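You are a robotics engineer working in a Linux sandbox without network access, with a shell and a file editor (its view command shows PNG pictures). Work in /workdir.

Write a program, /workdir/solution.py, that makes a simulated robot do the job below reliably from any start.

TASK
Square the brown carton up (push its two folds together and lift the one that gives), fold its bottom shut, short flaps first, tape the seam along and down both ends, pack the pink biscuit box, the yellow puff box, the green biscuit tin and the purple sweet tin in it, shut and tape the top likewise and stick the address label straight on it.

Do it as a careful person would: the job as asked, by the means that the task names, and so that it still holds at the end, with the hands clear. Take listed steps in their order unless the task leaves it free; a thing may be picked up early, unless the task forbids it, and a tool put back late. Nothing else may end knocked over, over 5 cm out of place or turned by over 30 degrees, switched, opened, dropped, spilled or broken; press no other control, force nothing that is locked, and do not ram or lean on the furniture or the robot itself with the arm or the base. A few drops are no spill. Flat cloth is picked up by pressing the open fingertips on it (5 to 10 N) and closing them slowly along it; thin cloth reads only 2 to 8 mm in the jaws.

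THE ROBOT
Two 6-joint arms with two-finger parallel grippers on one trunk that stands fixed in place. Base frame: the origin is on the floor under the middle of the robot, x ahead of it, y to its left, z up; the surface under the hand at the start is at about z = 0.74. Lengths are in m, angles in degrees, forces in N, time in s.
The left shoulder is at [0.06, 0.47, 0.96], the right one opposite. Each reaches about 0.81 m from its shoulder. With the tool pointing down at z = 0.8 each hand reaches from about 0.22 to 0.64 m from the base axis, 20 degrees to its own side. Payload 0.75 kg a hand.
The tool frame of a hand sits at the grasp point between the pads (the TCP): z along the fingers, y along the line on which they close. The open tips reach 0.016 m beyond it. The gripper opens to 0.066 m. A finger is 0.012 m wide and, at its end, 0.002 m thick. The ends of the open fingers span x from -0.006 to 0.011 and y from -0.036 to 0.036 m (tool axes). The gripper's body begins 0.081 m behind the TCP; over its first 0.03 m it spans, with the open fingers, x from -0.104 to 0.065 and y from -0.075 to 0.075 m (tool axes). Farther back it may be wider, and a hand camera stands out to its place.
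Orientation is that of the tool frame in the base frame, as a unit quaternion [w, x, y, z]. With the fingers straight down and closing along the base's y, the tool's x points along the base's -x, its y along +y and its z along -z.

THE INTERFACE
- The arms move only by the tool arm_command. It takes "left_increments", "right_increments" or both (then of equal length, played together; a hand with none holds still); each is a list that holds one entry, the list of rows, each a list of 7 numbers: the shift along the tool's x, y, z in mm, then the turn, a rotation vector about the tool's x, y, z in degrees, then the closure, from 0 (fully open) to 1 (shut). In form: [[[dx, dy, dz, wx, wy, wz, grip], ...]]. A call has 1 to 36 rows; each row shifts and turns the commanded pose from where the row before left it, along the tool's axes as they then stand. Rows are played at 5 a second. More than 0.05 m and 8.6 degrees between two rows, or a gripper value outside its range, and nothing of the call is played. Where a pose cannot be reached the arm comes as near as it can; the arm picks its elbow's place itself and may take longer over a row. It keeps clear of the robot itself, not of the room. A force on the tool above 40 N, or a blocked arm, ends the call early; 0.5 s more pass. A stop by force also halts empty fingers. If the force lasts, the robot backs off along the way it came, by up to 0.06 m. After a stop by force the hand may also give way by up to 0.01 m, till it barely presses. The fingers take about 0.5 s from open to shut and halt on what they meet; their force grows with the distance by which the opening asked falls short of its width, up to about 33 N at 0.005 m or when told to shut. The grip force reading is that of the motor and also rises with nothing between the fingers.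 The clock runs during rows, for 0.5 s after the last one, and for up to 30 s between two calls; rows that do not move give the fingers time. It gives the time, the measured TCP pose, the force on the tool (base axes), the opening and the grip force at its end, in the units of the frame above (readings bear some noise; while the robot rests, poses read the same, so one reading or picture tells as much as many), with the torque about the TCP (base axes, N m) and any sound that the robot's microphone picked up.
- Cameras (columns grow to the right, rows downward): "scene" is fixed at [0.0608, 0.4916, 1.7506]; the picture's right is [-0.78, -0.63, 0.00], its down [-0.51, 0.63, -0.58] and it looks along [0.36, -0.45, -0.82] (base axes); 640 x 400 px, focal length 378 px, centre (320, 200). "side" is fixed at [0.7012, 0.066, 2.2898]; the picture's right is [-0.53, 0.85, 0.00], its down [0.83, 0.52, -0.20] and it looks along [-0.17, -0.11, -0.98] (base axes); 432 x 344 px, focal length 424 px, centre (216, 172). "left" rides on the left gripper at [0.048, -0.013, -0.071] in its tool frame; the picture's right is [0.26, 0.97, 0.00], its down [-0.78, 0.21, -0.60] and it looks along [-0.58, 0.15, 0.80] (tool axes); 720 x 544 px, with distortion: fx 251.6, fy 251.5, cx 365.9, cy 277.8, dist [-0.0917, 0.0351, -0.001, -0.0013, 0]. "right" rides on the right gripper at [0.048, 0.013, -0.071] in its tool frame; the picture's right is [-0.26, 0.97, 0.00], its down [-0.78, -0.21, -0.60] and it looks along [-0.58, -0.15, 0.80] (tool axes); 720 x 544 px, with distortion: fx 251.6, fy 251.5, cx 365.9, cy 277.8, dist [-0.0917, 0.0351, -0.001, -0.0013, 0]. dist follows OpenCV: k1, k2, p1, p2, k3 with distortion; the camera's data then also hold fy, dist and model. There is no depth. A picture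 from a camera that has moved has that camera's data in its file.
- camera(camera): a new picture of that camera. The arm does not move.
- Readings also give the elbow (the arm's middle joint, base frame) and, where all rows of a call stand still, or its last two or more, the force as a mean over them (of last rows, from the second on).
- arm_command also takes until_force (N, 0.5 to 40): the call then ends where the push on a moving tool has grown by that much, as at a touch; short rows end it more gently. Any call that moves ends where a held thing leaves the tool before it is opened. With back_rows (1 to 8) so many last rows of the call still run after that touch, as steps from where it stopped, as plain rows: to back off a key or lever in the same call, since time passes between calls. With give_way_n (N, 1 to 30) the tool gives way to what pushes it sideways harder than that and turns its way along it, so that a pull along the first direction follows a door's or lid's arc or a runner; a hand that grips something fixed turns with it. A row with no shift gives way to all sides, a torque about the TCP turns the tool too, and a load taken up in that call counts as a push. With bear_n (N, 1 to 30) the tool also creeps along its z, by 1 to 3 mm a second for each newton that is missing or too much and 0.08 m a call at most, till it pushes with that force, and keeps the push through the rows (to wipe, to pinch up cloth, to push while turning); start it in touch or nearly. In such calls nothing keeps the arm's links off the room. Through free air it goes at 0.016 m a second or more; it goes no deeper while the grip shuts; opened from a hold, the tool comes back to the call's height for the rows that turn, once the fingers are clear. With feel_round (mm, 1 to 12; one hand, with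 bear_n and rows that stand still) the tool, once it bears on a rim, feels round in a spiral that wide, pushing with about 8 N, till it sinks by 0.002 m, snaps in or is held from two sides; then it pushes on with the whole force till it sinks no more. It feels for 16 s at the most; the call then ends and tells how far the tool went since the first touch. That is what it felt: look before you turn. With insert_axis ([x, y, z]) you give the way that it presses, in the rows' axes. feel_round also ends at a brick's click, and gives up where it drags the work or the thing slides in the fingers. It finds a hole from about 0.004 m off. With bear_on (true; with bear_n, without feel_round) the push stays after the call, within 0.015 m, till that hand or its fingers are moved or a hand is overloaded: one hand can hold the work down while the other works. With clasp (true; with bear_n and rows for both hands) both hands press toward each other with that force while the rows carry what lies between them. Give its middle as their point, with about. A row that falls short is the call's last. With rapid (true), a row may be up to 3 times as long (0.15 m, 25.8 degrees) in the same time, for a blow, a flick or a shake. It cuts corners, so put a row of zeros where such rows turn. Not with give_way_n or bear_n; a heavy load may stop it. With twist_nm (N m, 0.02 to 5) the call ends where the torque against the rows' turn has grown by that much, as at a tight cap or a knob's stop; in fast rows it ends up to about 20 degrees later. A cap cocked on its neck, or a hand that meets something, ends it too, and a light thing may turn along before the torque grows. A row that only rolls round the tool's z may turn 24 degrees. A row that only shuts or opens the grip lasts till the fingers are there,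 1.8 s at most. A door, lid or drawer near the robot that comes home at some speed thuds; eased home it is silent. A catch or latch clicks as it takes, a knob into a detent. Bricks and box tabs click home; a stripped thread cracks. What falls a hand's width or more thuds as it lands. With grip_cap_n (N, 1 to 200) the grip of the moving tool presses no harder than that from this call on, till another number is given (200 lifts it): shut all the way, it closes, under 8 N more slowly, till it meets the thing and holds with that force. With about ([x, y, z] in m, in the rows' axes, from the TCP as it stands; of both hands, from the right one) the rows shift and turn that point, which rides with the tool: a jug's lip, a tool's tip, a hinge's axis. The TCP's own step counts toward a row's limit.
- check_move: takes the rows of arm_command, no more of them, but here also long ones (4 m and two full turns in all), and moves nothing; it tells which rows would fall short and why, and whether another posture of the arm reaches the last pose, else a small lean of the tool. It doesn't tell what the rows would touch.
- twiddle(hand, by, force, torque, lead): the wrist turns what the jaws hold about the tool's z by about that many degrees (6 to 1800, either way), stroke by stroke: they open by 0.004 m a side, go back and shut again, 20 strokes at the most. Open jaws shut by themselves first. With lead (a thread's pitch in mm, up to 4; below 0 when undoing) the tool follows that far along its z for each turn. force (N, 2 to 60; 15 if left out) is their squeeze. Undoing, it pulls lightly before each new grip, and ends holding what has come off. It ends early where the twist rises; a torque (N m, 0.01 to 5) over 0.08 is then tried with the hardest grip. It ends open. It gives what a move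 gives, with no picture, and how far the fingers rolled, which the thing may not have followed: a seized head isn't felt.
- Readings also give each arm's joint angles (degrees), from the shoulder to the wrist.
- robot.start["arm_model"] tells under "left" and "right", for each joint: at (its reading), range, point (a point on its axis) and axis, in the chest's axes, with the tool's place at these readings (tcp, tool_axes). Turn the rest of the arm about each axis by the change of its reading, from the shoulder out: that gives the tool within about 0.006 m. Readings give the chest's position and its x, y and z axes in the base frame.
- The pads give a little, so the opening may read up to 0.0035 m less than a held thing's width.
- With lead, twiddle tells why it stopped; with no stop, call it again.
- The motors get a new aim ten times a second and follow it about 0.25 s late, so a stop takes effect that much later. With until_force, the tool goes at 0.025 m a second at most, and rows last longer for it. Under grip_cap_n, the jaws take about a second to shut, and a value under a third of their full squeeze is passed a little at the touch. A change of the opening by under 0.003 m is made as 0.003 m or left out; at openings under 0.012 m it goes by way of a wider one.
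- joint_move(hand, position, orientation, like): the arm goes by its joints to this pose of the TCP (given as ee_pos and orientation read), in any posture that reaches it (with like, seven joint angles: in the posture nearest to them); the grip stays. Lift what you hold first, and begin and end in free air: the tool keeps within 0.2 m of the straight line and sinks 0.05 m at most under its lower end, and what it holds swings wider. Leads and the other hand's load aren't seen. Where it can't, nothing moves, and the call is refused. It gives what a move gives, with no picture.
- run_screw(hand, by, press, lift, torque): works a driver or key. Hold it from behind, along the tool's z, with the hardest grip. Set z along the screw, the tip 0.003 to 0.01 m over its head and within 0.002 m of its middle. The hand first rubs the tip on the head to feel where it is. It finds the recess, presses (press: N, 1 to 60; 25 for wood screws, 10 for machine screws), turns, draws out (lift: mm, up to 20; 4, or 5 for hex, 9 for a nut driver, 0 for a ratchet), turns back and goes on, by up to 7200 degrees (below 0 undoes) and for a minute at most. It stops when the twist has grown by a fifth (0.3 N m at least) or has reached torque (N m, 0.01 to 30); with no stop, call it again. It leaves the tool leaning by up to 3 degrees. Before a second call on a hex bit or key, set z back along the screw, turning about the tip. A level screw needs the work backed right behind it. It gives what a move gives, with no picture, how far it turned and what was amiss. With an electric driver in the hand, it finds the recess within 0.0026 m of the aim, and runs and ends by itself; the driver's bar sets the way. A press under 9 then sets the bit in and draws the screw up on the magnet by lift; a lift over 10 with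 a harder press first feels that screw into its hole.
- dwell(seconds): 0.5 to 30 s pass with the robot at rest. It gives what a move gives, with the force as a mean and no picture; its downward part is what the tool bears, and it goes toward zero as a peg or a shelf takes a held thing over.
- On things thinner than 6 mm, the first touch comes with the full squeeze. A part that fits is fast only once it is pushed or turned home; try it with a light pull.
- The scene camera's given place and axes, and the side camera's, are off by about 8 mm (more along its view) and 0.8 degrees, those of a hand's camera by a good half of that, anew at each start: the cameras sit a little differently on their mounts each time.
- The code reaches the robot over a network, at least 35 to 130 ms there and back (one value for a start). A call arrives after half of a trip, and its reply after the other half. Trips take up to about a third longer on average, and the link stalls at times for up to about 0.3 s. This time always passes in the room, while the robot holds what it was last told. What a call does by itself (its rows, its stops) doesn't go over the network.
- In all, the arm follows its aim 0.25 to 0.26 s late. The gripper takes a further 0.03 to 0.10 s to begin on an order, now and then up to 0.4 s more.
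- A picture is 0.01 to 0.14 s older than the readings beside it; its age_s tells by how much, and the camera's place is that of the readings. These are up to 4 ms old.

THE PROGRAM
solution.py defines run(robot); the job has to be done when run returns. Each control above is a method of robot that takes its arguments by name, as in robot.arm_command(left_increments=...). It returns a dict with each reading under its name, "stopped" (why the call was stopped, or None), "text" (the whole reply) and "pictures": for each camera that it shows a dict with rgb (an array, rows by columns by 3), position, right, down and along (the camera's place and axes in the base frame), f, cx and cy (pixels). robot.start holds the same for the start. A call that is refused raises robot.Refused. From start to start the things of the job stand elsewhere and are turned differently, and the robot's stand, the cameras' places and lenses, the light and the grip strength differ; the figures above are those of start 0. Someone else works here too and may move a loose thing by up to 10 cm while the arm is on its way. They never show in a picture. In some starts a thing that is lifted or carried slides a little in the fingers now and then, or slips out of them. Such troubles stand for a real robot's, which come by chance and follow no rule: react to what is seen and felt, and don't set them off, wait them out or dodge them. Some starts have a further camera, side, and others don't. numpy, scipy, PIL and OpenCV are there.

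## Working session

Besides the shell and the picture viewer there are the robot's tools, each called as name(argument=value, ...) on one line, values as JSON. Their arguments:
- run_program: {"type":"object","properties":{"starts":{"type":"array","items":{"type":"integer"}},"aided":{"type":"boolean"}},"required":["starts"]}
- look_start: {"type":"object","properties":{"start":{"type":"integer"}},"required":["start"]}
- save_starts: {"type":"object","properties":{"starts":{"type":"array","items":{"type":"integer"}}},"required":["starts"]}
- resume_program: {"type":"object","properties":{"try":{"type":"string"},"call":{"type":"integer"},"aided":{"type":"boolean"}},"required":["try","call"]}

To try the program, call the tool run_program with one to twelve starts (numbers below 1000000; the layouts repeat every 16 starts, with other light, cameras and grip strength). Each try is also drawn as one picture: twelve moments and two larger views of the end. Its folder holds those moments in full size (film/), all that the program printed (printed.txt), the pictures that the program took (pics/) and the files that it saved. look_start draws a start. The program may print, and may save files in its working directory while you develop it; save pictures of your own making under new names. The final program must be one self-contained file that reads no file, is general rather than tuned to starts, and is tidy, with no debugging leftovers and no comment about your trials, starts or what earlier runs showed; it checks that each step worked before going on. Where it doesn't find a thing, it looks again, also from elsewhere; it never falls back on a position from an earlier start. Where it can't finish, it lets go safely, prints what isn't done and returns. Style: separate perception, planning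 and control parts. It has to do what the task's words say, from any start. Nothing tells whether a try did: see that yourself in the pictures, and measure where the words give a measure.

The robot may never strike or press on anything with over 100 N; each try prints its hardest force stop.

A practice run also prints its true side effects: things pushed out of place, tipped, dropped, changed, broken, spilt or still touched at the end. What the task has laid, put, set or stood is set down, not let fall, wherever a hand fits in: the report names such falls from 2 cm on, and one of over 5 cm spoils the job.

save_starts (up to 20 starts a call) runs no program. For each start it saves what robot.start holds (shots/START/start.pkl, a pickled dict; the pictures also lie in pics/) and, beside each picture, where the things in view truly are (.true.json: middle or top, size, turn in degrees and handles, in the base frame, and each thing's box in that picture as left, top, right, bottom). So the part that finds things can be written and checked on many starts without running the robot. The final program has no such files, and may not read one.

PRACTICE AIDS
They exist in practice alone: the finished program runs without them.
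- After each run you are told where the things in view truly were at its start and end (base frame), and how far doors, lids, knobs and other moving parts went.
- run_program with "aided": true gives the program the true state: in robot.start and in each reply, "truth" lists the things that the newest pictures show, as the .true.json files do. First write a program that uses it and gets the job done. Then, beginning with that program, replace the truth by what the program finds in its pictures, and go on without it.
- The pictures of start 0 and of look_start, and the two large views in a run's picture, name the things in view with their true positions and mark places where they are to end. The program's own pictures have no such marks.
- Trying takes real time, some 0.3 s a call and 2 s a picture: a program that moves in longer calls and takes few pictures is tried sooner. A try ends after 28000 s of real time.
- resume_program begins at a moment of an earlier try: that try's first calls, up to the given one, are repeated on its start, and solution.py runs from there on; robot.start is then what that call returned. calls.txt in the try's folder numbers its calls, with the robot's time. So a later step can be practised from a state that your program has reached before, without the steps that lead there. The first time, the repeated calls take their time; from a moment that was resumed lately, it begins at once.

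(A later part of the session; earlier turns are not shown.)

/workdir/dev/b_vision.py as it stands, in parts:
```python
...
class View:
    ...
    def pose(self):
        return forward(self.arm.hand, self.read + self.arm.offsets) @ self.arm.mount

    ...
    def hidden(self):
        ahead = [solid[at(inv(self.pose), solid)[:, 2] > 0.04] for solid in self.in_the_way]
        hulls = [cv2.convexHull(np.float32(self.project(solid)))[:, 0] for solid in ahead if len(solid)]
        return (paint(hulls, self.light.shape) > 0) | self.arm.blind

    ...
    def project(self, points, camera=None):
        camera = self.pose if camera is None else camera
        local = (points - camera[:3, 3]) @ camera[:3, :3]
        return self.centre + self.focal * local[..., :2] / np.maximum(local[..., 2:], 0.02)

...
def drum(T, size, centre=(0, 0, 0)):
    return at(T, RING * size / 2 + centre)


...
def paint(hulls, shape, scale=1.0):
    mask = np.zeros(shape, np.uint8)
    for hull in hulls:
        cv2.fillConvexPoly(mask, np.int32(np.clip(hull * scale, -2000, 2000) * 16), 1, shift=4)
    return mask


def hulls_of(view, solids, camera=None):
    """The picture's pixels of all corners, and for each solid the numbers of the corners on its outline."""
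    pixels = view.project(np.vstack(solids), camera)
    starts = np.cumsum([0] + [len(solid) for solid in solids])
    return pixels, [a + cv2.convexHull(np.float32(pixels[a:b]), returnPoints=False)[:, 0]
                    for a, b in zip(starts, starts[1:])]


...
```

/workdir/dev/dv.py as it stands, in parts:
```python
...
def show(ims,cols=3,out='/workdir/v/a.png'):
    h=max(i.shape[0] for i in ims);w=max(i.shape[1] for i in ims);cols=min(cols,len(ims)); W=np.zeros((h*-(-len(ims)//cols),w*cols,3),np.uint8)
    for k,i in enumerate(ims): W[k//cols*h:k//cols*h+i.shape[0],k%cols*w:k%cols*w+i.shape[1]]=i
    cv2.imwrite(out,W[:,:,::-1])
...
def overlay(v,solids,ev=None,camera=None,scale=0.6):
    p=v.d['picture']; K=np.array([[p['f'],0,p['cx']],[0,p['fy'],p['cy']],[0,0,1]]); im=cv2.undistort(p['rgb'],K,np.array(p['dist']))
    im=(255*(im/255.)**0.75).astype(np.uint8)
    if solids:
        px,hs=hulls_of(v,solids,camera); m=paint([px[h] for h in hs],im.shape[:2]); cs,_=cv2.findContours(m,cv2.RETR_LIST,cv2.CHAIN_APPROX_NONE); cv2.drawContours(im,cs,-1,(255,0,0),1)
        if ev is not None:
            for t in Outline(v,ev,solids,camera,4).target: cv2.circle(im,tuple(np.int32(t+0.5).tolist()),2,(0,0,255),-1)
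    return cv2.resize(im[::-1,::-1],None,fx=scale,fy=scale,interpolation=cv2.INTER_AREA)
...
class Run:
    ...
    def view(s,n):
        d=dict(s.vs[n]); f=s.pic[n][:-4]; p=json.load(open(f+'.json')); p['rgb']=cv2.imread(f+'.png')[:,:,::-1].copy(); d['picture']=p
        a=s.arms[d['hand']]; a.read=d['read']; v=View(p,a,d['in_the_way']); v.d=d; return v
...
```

```bash
cd /workdir/dev; grep -n "def " a_geom.py c_control.py; sed -n '/    def travel/,/    def feel_down/p' c_control.py; sed -n '/    def right_gun/,/    def put_gun_back/p' d_job.py | head -60; grep -n "    def " d_job.py | sed -n 17,32p
```

```text
a_geom.py:37:def unit(v):
a_geom.py:42:def sind(deg):
a_geom.py:46:def cosd(deg):
a_geom.py:50:def wrap(deg, period=360.0):
a_geom.py:54:def heading(v):
a_geom.py:58:def rot_x(deg):
a_geom.py:63:def rot_y(deg):
a_geom.py:68:def rot_z(deg):
a_geom.py:73:def rot_vec(degrees):
a_geom.py:77:def turn_of(R):
a_geom.py:82:def pose(p=(0, 0, 0), R=None):
a_geom.py:90:def flat_pose(x, y, yaw, z=TABLE):
a_geom.py:94:def small_pose(v):
a_geom.py:99:def inv(T):
a_geom.py:103:def at(T, points):
a_geom.py:107:def shifted(T, d):
a_geom.py:111:def about(point, R):
a_geom.py:117:def blend(A, B, t):
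a_geom.py:122:def square_up(R):
a_geom.py:127:def tool(azimuth, tilt, roll=0.0):
a_geom.py:132:def shoulder(hand):
a_geom.py:136:def arm_frames(hand, q):
a_geom.py:150:def forward(hand, q):
a_geom.py:155:def postures(hand, T):
a_geom.py:171:def inverse(hand, T, near):
a_geom.py:175:def room_in_joints(q, offsets=0.0):
a_geom.py:183:def jacobian(hand, q):
a_geom.py:190:def gravity_torques(hand, q, load):
c_control.py:19:def closure(opening):
c_control.py:23:def camera_mount(hand):
c_control.py:32:    def __init__(self, hand):
c_control.py:50:    def take_readings(self, reply):
c_control.py:58:    def joints(self):
c_control.py:62:    def pose(self):
c_control.py:66:    def goal(self):
c_control.py:70:    def outline(self):
c_control.py:73:    def command_for(self, q, lean, pushing=True):
c_control.py:81:    def follow_stop(self, why):
c_control.py:86:    def joints_along(self, poses):
c_control.py:96:def row_between(A, B, grip):
c_control.py:101:def rows_needed(A, B, speed):
c_control.py:108:def joint_rows(hand, route):
c_control.py:120:    def __init__(self, robot):
c_control.py:126:    def note(self, reply):
c_control.py:131:    def other(self, hand):
c_control.py:134:    def views(self, *hands):
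c_control.py:140:    def place(self, hand, T):
c_control.py:152:    def resync(self, *hands):
c_control.py:158:    def play(self, paths, grips=None, **options):
c_control.py:180:    def drop_loads(self, stopped):
c_control.py:187:    def split_long_rows(self, steps):
c_control.py:199:    def send(self, steps, options):
c_control.py:215:    def move(self, speed, grips=None, **waypoints):
c_control.py:233:    def swing(self, grips=None, **routes):
c_control.py:238:    def travel(self, grips=None, **targets):
c_control.py:247:    def follow_routes(self, grips, targets):
c_control.py:262:    def approach(self, speed, grips=None, **ways):
c_control.py:267:    def press(self, **forces):
c_control.py:272:    def hold(self, rows=1, cap=None, **grips):
c_control.py:276:    def feel_down(self, *hands):
    def travel(self, grips=None, **targets):
        """Go round all obstacles to joint angles, or to the first of some poses that are to be passed next."""
        for attempts_left in (2, 1, 0):
            try:
                return self.follow_routes(grips, targets)
            except Trouble as trouble:
                if str(trouble) != FELL_SHORT or not attempts_left:
                    raise

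    def follow_routes(self, grips, targets):
        self.resync(*targets)
        now = {hand: arm.aim for hand, arm in self.arms.items()}
        routes = {}
        for hand, target in targets.items():
            arm, other = self.arms[hand], self.other(hand)
            end = posture_for(hand, target, arm.aim, arm.offsets) if isinstance(target, list) else target
            obstacles = [*self.obstacles.values(), Obstacle(forward(other.hand, now[other.hand]), other.outline)]
            routes[hand] = find_route(hand, arm.outline, arm.aim, end, obstacles)
            now[hand] = end
        if len(routes) == 2 and pass_freely({hand: [self.arms[hand].aim, *route] for hand, route in routes.items()}):
            return self.swing(grips, **routes)
        for hand, route in routes.items():
            self.swing(grips, **{hand: route})

    def approach(self, speed, grips=None, **ways):
        """Travel to the first pose of each way and move through the second; the rest only choose the posture."""
        self.travel(grips, **ways)
        self.move(speed, **{hand: way[1] for hand, way in ways.items()})

    def press(self, **forces):
        """Set the force with which hands bear on what they touch in the next moves."""
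        for hand, force in forces.items():
            self.arms[hand].push = np.zeros(3) + force

    def hold(self, rows=1, cap=None, **grips):
        """Stand still and work the fingers."""
        self.play({hand: [self.arms[hand].aim] * rows for hand in grips}, grips, **({"grip_cap_n": cap} if cap else {}))

    def feel_down(self, *hands):
203:    def pop_open(self, opening, force):
226:    def raise_walls(self):
248:    def stand_up(self):
275:    def fold_short_flaps(self):
279:        def pushing(hand, angle, radius=0.047, off=CARD):
304:    def fold_long_flaps(self):
320:    def tape_seam(self):
343:    def take_gun(self):
370:    def put_gun_back(self):
383:    def tidy_gun(self):
403:    def lead_gun(self, ways_of, widths):
423:    def run_tape(self, rim):
430:        def roll(speed, along, up, *way, end=0):
437:        def along_end(end, *way):
442:        def along_seam(*way):
476:    def seam_is_taped(self):
```

```bash
cd /workdir/dev; sed -n 383,422p d_job.py; sed -n 127,131p a_geom.py; sed -n 135,150p b_zplan.py; sed -n 215,232p c_control.py; sed -n 276,286p c_control.py; grep -n "thing\|DROP" /workdir/runs/135_start406/log.txt | awk '/DROP/{c++} c>=1' | cut -c1-170 | grep -v None | head -24; grep -n "purple" /workdir/runs/135_start406/log.txt | sed -n 8,22p | cut -c1-120
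```

```text
    def tidy_gun(self):
        """See that the tape gun lies as and where it was taken; if it has fallen otherwise, put that right."""
        if self.gun_home is None:
            return
        turning_place = flat_pose(self.gun_home[0, 3] / 2 + 0.19, -0.35, 10, 0) @ GUN_OVERTURNED
        obstacles = [self.body.obstacles["carton"], *obstacles_among({LABEL: self.things[LABEL]})]
        for _ in range(8):
            gun = self.see_thing(GUN)
            place = self.gun_home if gun[2, 2] > 0 else turning_place
            if is_on_edge(gun):
                self.lead_gun(partial(gun_righting, home=self.gun_home, obstacles=obstacles), ROLL_WIDTHS)
            elif is_leaning(gun) or not is_near(gun, place, 0.02, 10):
                self.lead_gun(partial(gun_dragging, end=place, obstacles=obstacles), HANDLE_WIDTHS)
            elif place is turning_place:
                self.lead_gun(gun_rolling, HANDLE_WIDTHS)
            else:
                self.gun_home = None
                return
        raise Trouble("the tape gun is not back in its place")

    def lead_gun(self, ways_of, widths):
        """Take the gun by a part that is within some widths, and lead it along one of its ways."""
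        body = self.body
        end, before, poses = leading(ways_of(self.things[GUN]), self.right)
        body.approach(0.1, {"right": closure(widths[1] + 0.024)}, right=before + poses)
        for aside in (0, 0.005, -0.005, 0.01, -0.01):
            body.move(0.05, right=[T @ pose(aside * Y) for T in (before[-1], poses[0])])
            if (inv(self.right.pose) @ self.right.goal)[2, 3] < 0.009:
                break
            body.move(0.08, right=before[-1] @ pose(aside * Y))
        else:
            raise Trouble("the fingers do not pass round the tape gun")
        body.hold(5, cap=200, right=SHUT)
        require(widths[0] < self.right.width < widths[1], "the tape gun is not in the fingers")
        self.things[GUN] = end
        body.move(0.05, right=poses)
        body.hold(4, right=closure(widths[1] + 0.034))
        clear = poses[-1] @ pose(-0.1 * Z)
        body.move(0.05, right=[within_reach("right", T) for T in (clear, raised(clear, 0.04))])

def tool(azimuth, tilt, roll=0.0):
    """Fingers leaning by tilt from straight down toward azimuth; at roll 0 the camera is on the low side."""
    return rot_z(azimuth) @ rot_y(180 - tilt) @ rot_z(roll)


    axis = unit(np.cross(-T[:3, 2], shoulder(hand) - tip))
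    for lean in np.arange(0, 60, 0.5):
        leant = about(tip, rot_vec(axis * lean)) @ T
        if np.linalg.norm(at(leant, (0, 0, -HAND_LENGTH)) - shoulder(hand)) < reach:
            break
    return leant


def viewpoint(hand, target, azimuth, tilt, distance):
    """A pose from which the hand's camera sees a target past the fingers, leant further where the reach asks it."""
    R, eye = tool(azimuth, tilt), camera_mount(hand)[:3, 3]
    T = pose(np.asarray(target) - R @ (eye + distance * unit((-0.17, 0, 1))), R)
    axis = unit(np.cross(-T[:3, 2], shoulder(hand) - target))
    for lean in range(0, 60, 2):
        leant = about(target, rot_vec(axis * lean)) @ T
        if np.linalg.norm(at(leant, (0, 0, -HAND_LENGTH)) - shoulder(hand)) < 0.57:
    def move(self, speed, grips=None, **waypoints):
        """Straight tool moves through waypoints; with both hands the waypoints are passed together."""
        waypoints = {hand: [w] if isinstance(w, np.ndarray) else list(w) for hand, w in waypoints.items()}
        last = {hand: self.arms[hand].goal for hand in waypoints}
        legs = [{hand: w[min(i, len(w) - 1)] for hand, w in waypoints.items()}
                for i in range(max(len(w) for w in waypoints.values()))]
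        ends = [last] + legs
        lengths = [max(1e-6, *(rows_needed(a[h], b[h], speed) for h in a)) for a, b in zip(ends, legs)]
        lengths = [np.ceil(n) if n > 1.5 else n for n in lengths]
        marks = np.r_[0, np.cumsum(lengths)]
        poses = {hand: [] for hand in waypoints}
        for s in np.linspace(0, marks[-1], max(1, int(np.ceil(marks[-1] - 1e-3))) + 1)[1:]:
            i = min(len(legs) - 1, int(np.searchsorted(marks, s) - 1))
            for hand in poses:
                poses[hand].append(blend(ends[i][hand], legs[i][hand], (s - marks[i]) / lengths[i]))
        paths = {hand: self.arms[hand].joints_along(p) for hand, p in poses.items()}
        self.play(paths, grips)

    def feel_down(self, *hands):
        """Lower hands step by step till they meet a surface. Returns how far each has sunk."""
        start = {hand: self.arms[hand].goal[2, 3] for hand in hands}
        moving = list(hands)
        for _ in range(9):
            before = {hand: self.arms[hand].pose[2, 3] for hand in moving}
            self.move(0.02, **{hand: shifted(self.arms[hand].goal, -0.0025 * Z) for hand in moving})
            moving = [hand for hand in moving if before[hand] - self.arms[hand].pose[2, 3] > 0.00045]
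            if not moving:
                return {hand: start[hand] - self.arms[hand].pose[2, 3] for hand in hands}
        raise Trouble("the fingertips meet nothing")
63:DROP [0.443 0.171 0.954]
75:    thing 367 pink biscuit box (array([0.446, 0.173, 0.784]), 46, [0, 1]) true [0.448, 0.169, 0.758] yaw 47.0 tilt 0
76:    thing 370 pink biscuit box (array([0.448, 0.167, 0.784]), 48, [0, 1]) true [0.448, 0.169, 0.758] yaw 47.0 tilt 0
78:      ! 377 612.8 heard: thud | stopped in row 8 (left hand): the held thing left the tool; the commanded pose is now the measured one
79:  TROUBLE 377 stopped in row 8 (left hand): the held thing left the tool; the commanded pose is now the measured one [('pack', 1962), ('move', 1320), ('play', 1266)]
86:    thing 393 pink biscuit box (array([0.449, 0.163, 0.784]), 54, [0, 1]) true [0.449, 0.165, 0.758] yaw 52.0 tilt 0
95:    thing 413 pink biscuit box (array([0.448, 0.163, 0.784]), 54, [0, 1]) true [0.449, 0.165, 0.758] yaw 52.0 tilt 0
106:    thing 434 yellow puff box (array([0.439, 0.361, 0.784]), 34, [0, 1]) true [0.439, 0.361, 0.766] yaw 33.0 tilt 0
107:    thing 438 yellow puff box (array([0.436, 0.361, 0.784]), 33, [0, 1]) true [0.439, 0.361, 0.766] yaw 33.0 tilt 0
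108:DROP [0.406 0.185 0.958]
127:  TROUBLE 483 the yellow puff box is not seen [('pack', 1947), ('see_thing', 1497)]
144:  TROUBLE 524 the yellow puff box is not seen [('pack', 1947), ('see_thing', 1497)]
161:  TROUBLE 565 the yellow puff box is not seen [('pack', 1947), ('see_thing', 1497)]
170:    thing 580 green biscuit tin (array([0.581, 0.34 , 0.785]), 0, [0, 1]) true [0.582, 0.34, 0.766] yaw 33.0 tilt 0
179:    thing 600 green biscuit tin (array([0.507, 0.308, 0.785]), 0, [0, 1]) true [0.507, 0.309, 0.766] yaw 32.0 tilt 0
180:    thing 603 green biscuit tin (array([0.506, 0.308, 0.785]), 0, [0, 1]) true [0.507, 0.309, 0.766] yaw 32.0 tilt 0
181:    thing 607 green biscuit tin (array([0.505, 0.308, 0.785]), 0, [0, 1]) true [0.507, 0.309, 0.766] yaw 32.0 tilt 0
182:DROP [ 0.378 -0.027  0.955]
201:  TROUBLE 652 the green biscuit tin is not seen [('pack', 1947), ('see_thing', 1497)]
218:  TROUBLE 693 the green biscuit tin is not seen [('pack', 1947), ('see_thing', 1497)]
227:    thing 708 purple sweet tin (array([0.529, 0.421, 0.785]), 0, [0, 1]) true [0.529, 0.42, 0.766] yaw 33.0 tilt 0
228:    thing 712 purple sweet tin (array([0.529, 0.42 , 0.785]), 0, [0, 1]) true [0.529, 0.42, 0.766] yaw 33.0 tilt 0
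229:DROP [0.461 0.219 0.942]
248:  TROUBLE 757 the purple sweet tin is not seen [('pack', 1947), ('see_thing', 1497)]
239:    thing 733 purple sweet tin None true [0.471, 0.237, 0.775] yaw -26.0 tilt 87
240:    thing 736 purple sweet tin None true [0.471, 0.237, 0.775] yaw -26.0 tilt 87
241:    thing 739 purple sweet tin None true [0.471, 0.237, 0.775] yaw -26.0 tilt 87
242:    thing 742 purple sweet tin None true [0.471, 0.237, 0.775] yaw -26.0 tilt 87
243:    thing 745 purple sweet tin None true [0.471, 0.237, 0.775] yaw -26.0 tilt 87
244:    thing 748 purple sweet tin None true [0.471, 0.237, 0.775] yaw -26.0 tilt 87
245:    thing 751 purple sweet tin None true [0.471, 0.237, 0.775] yaw -26.0 tilt 87
246:    thing 754 purple sweet tin None true [0.471, 0.237, 0.775] yaw -26.0 tilt 87
247:    thing 757 purple sweet tin None true [0.471, 0.237, 0.775] yaw -26.0 tilt 87
248:  TROUBLE 757 the purple sweet tin is not seen [('pack', 1947), ('see_thing', 1497)]
253:LANDED purple sweet tin true [0.471, 0.237, 0.775] yaw -26.0 tilt 87 in rim [ 0.105  0.26  -0.064]
254:  > pack purple sweet tin call 767 t=1065
255:    thing 771 purple sweet tin None true [0.471, 0.237, 0.775] yaw -26.0 tilt 87
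256:    thing 774 purple sweet tin None true [0.471, 0.237, 0.775] yaw -26.0 tilt 87
257:    thing 777 purple sweet tin None true [0.471, 0.237, 0.775] yaw -26.0 tilt 87
```

```bash
cd /workdir/dev; cat > /tmp/q.py <<'E'
exec(open('dv.py').read())
def crop(v,P,r=70,s=3):
    u=np.int32(v.project(np.array(P))); im=overlay(v,None,scale=1)[::-1,::-1]
    im=cv2.copyMakeBorder(np.ascontiguousarray(im),r,r,r,r,0); return cv2.resize(im[u[1]:u[1]+2*r,u[0]:u[0]+2*r][::-1,::-1],None,fx=s,fy=s)
R=Run('135_start406'); ims=[]
def best(R,a,b,P,k=2):
    L=[]
    for n in R.vs:
        if a<=n<=b:
            v=R.view(n); u=v.project(np.array(P))
            if 30<u[0]<690 and 30<u[1]<514 and not v.hidden[int(u[1]),int(u[0])]: L.append((np.linalg.norm(v.pose[:3,3]-P),n))
    return [n for _,n in sorted(L)[:k]]
for a,b,P in ((440,483,(0.389,0.188,0.766)),(720,757,(0.471,0.237,0.775)),(600,610,(0.507,0.309,0.766)),(708,712,(0.529,0.42,0.766))):
    for n in best(R,a,b,P): v=R.view(n); ims.append(crop(v,P,50,4)); print(n,np.linalg.norm(v.pose[:3,3]-P))
show(ims,4)
E
python3 /tmp/q.py
```

```text
468 0.38433475802951084
474 0.39197778568660957
748 0.3689110849656904
742 0.37426696605302534
607 0.14581448042527126
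603 0.27020530637641665
712 0.1509011371129633
708 0.27153513159975917
```

View /workdir/v/a.png

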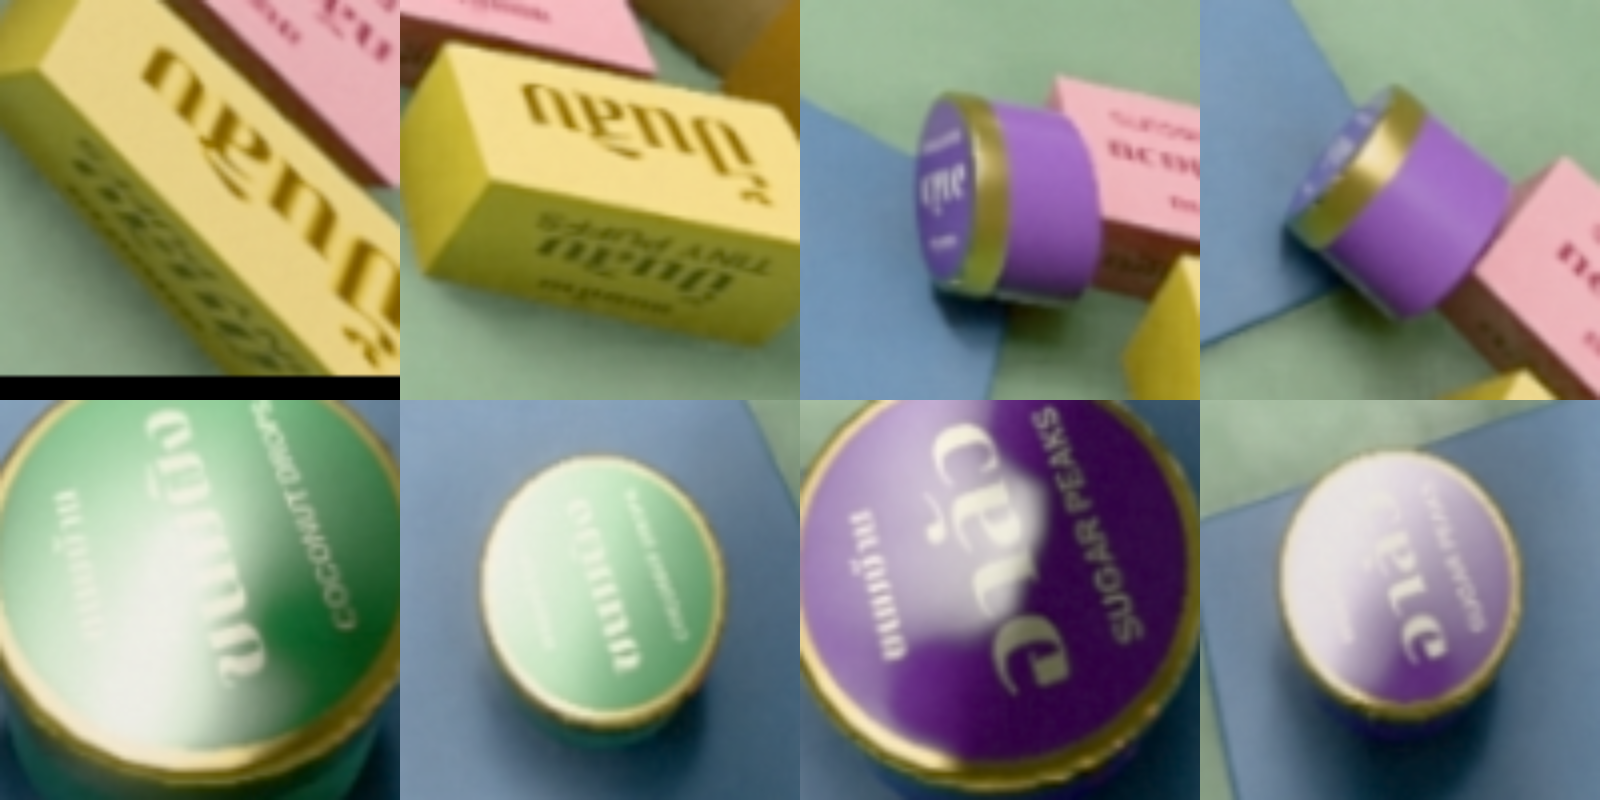

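```bash
cd /workdir/dev; cat > /tmp/q.py <<'E'
exec(open('dv.py').read())
import os
ds=[d for d in sorted(glob.glob('/workdir/runs/1[23]*/')) if os.path.exists(d+'rec.pkl')]
print(len(ds), [d.split('/')[-2] for d in ds][-45:])
R=Run('135_start406')
def stats(v,T,tag):
    out=[]
    for nm,sol in (('body',drum(T,(0.05,0.05,0.018),(0,0,-0.025))),):
        px,hs=hulls_of(v,[sol]); m=(paint([px[h] for h in hs],v.light.shape)>0)&(v.lit>0.5)
        r,b=v.tint; print(tag,nm,m.sum(),np.percentile(r[m],[10,30,50,70,90]).round(2),np.percentile(b[m],[10,30,50,70,90]).round(2),np.median(v.light[m]))
ims=[]
for n in sorted(R.vs):
    if 440<n<484:
        v=R.view(n); P=np.array((0.582,0.34,0.775)); u=np.int32(v.project(P))
        if 60<u[0]<660 and 60<u[1]<480 and not v.hidden[u[1],u[0]]:
            r,b=v.tint; s=np.s_[u[1]-45:u[1]+45,u[0]-45:u[0]+45]
            f=lambda a:cv2.resize(np.ascontiguousarray(a[s][::-1,::-1]),None,fx=2.5,fy=2.5)
            im=overlay(v,None,scale=1)[::-1,::-1]
            ims+=[f(im),f(cv2.applyColorMap(np.uint8(np.clip(r*128+128,0,255)),cv2.COLORMAP_JET)[...,::-1]),f(cv2.applyColorMap(np.uint8(np.clip(b*128+128,0,255)),cv2.COLORMAP_JET)[...,::-1])]
show(ims[:12],6)
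v=R.view(748); r,b=v.tint; u=np.int32(v.project(np.array((0.471,0.237,0.775))))
print(r[u[1]-5,u[0]-32:u[0]+32:3].round(2)); print(b[u[1]-5,u[0]-32:u[0]+32:3].round(2))
E
python3 /tmp/q.py
```

```text
34 ['120_start132', '121_start132', '122_start132', '123_start208', '123_start209', '123_start210', '123_start211', '123_start212', '123_start213', '123_start214', '123_start215', '123_start216', '123_start220', '124_start211', '125_start211', '126_start211', '127_start217', '127_start218', '127_start219', '127_start221', '127_start222', '127_start223', '127_start226', '127_start227', '127_start230', '127_start236', '128_start227', '129_start217', '130_start218', '131_start219', '132_start218', '133_start221', '135_start406', '135_start408']
[ 0.37  0.41  0.51  0.55  0.53  0.53  0.53  0.54  0.55  0.49  0.22  0.14  0.11  0.12  0.29  0.26  0.24  0.12 -0.26 -0.3  -0.3  -0.3 ]
[ 0.07  0.06  0.42  0.82  0.84  0.83  0.84  0.86  0.87  0.75 -0.28 -1.14 -0.85  0.32  0.82  0.81  0.76  0.74  0.3   0.27  0.28  0.28]
```

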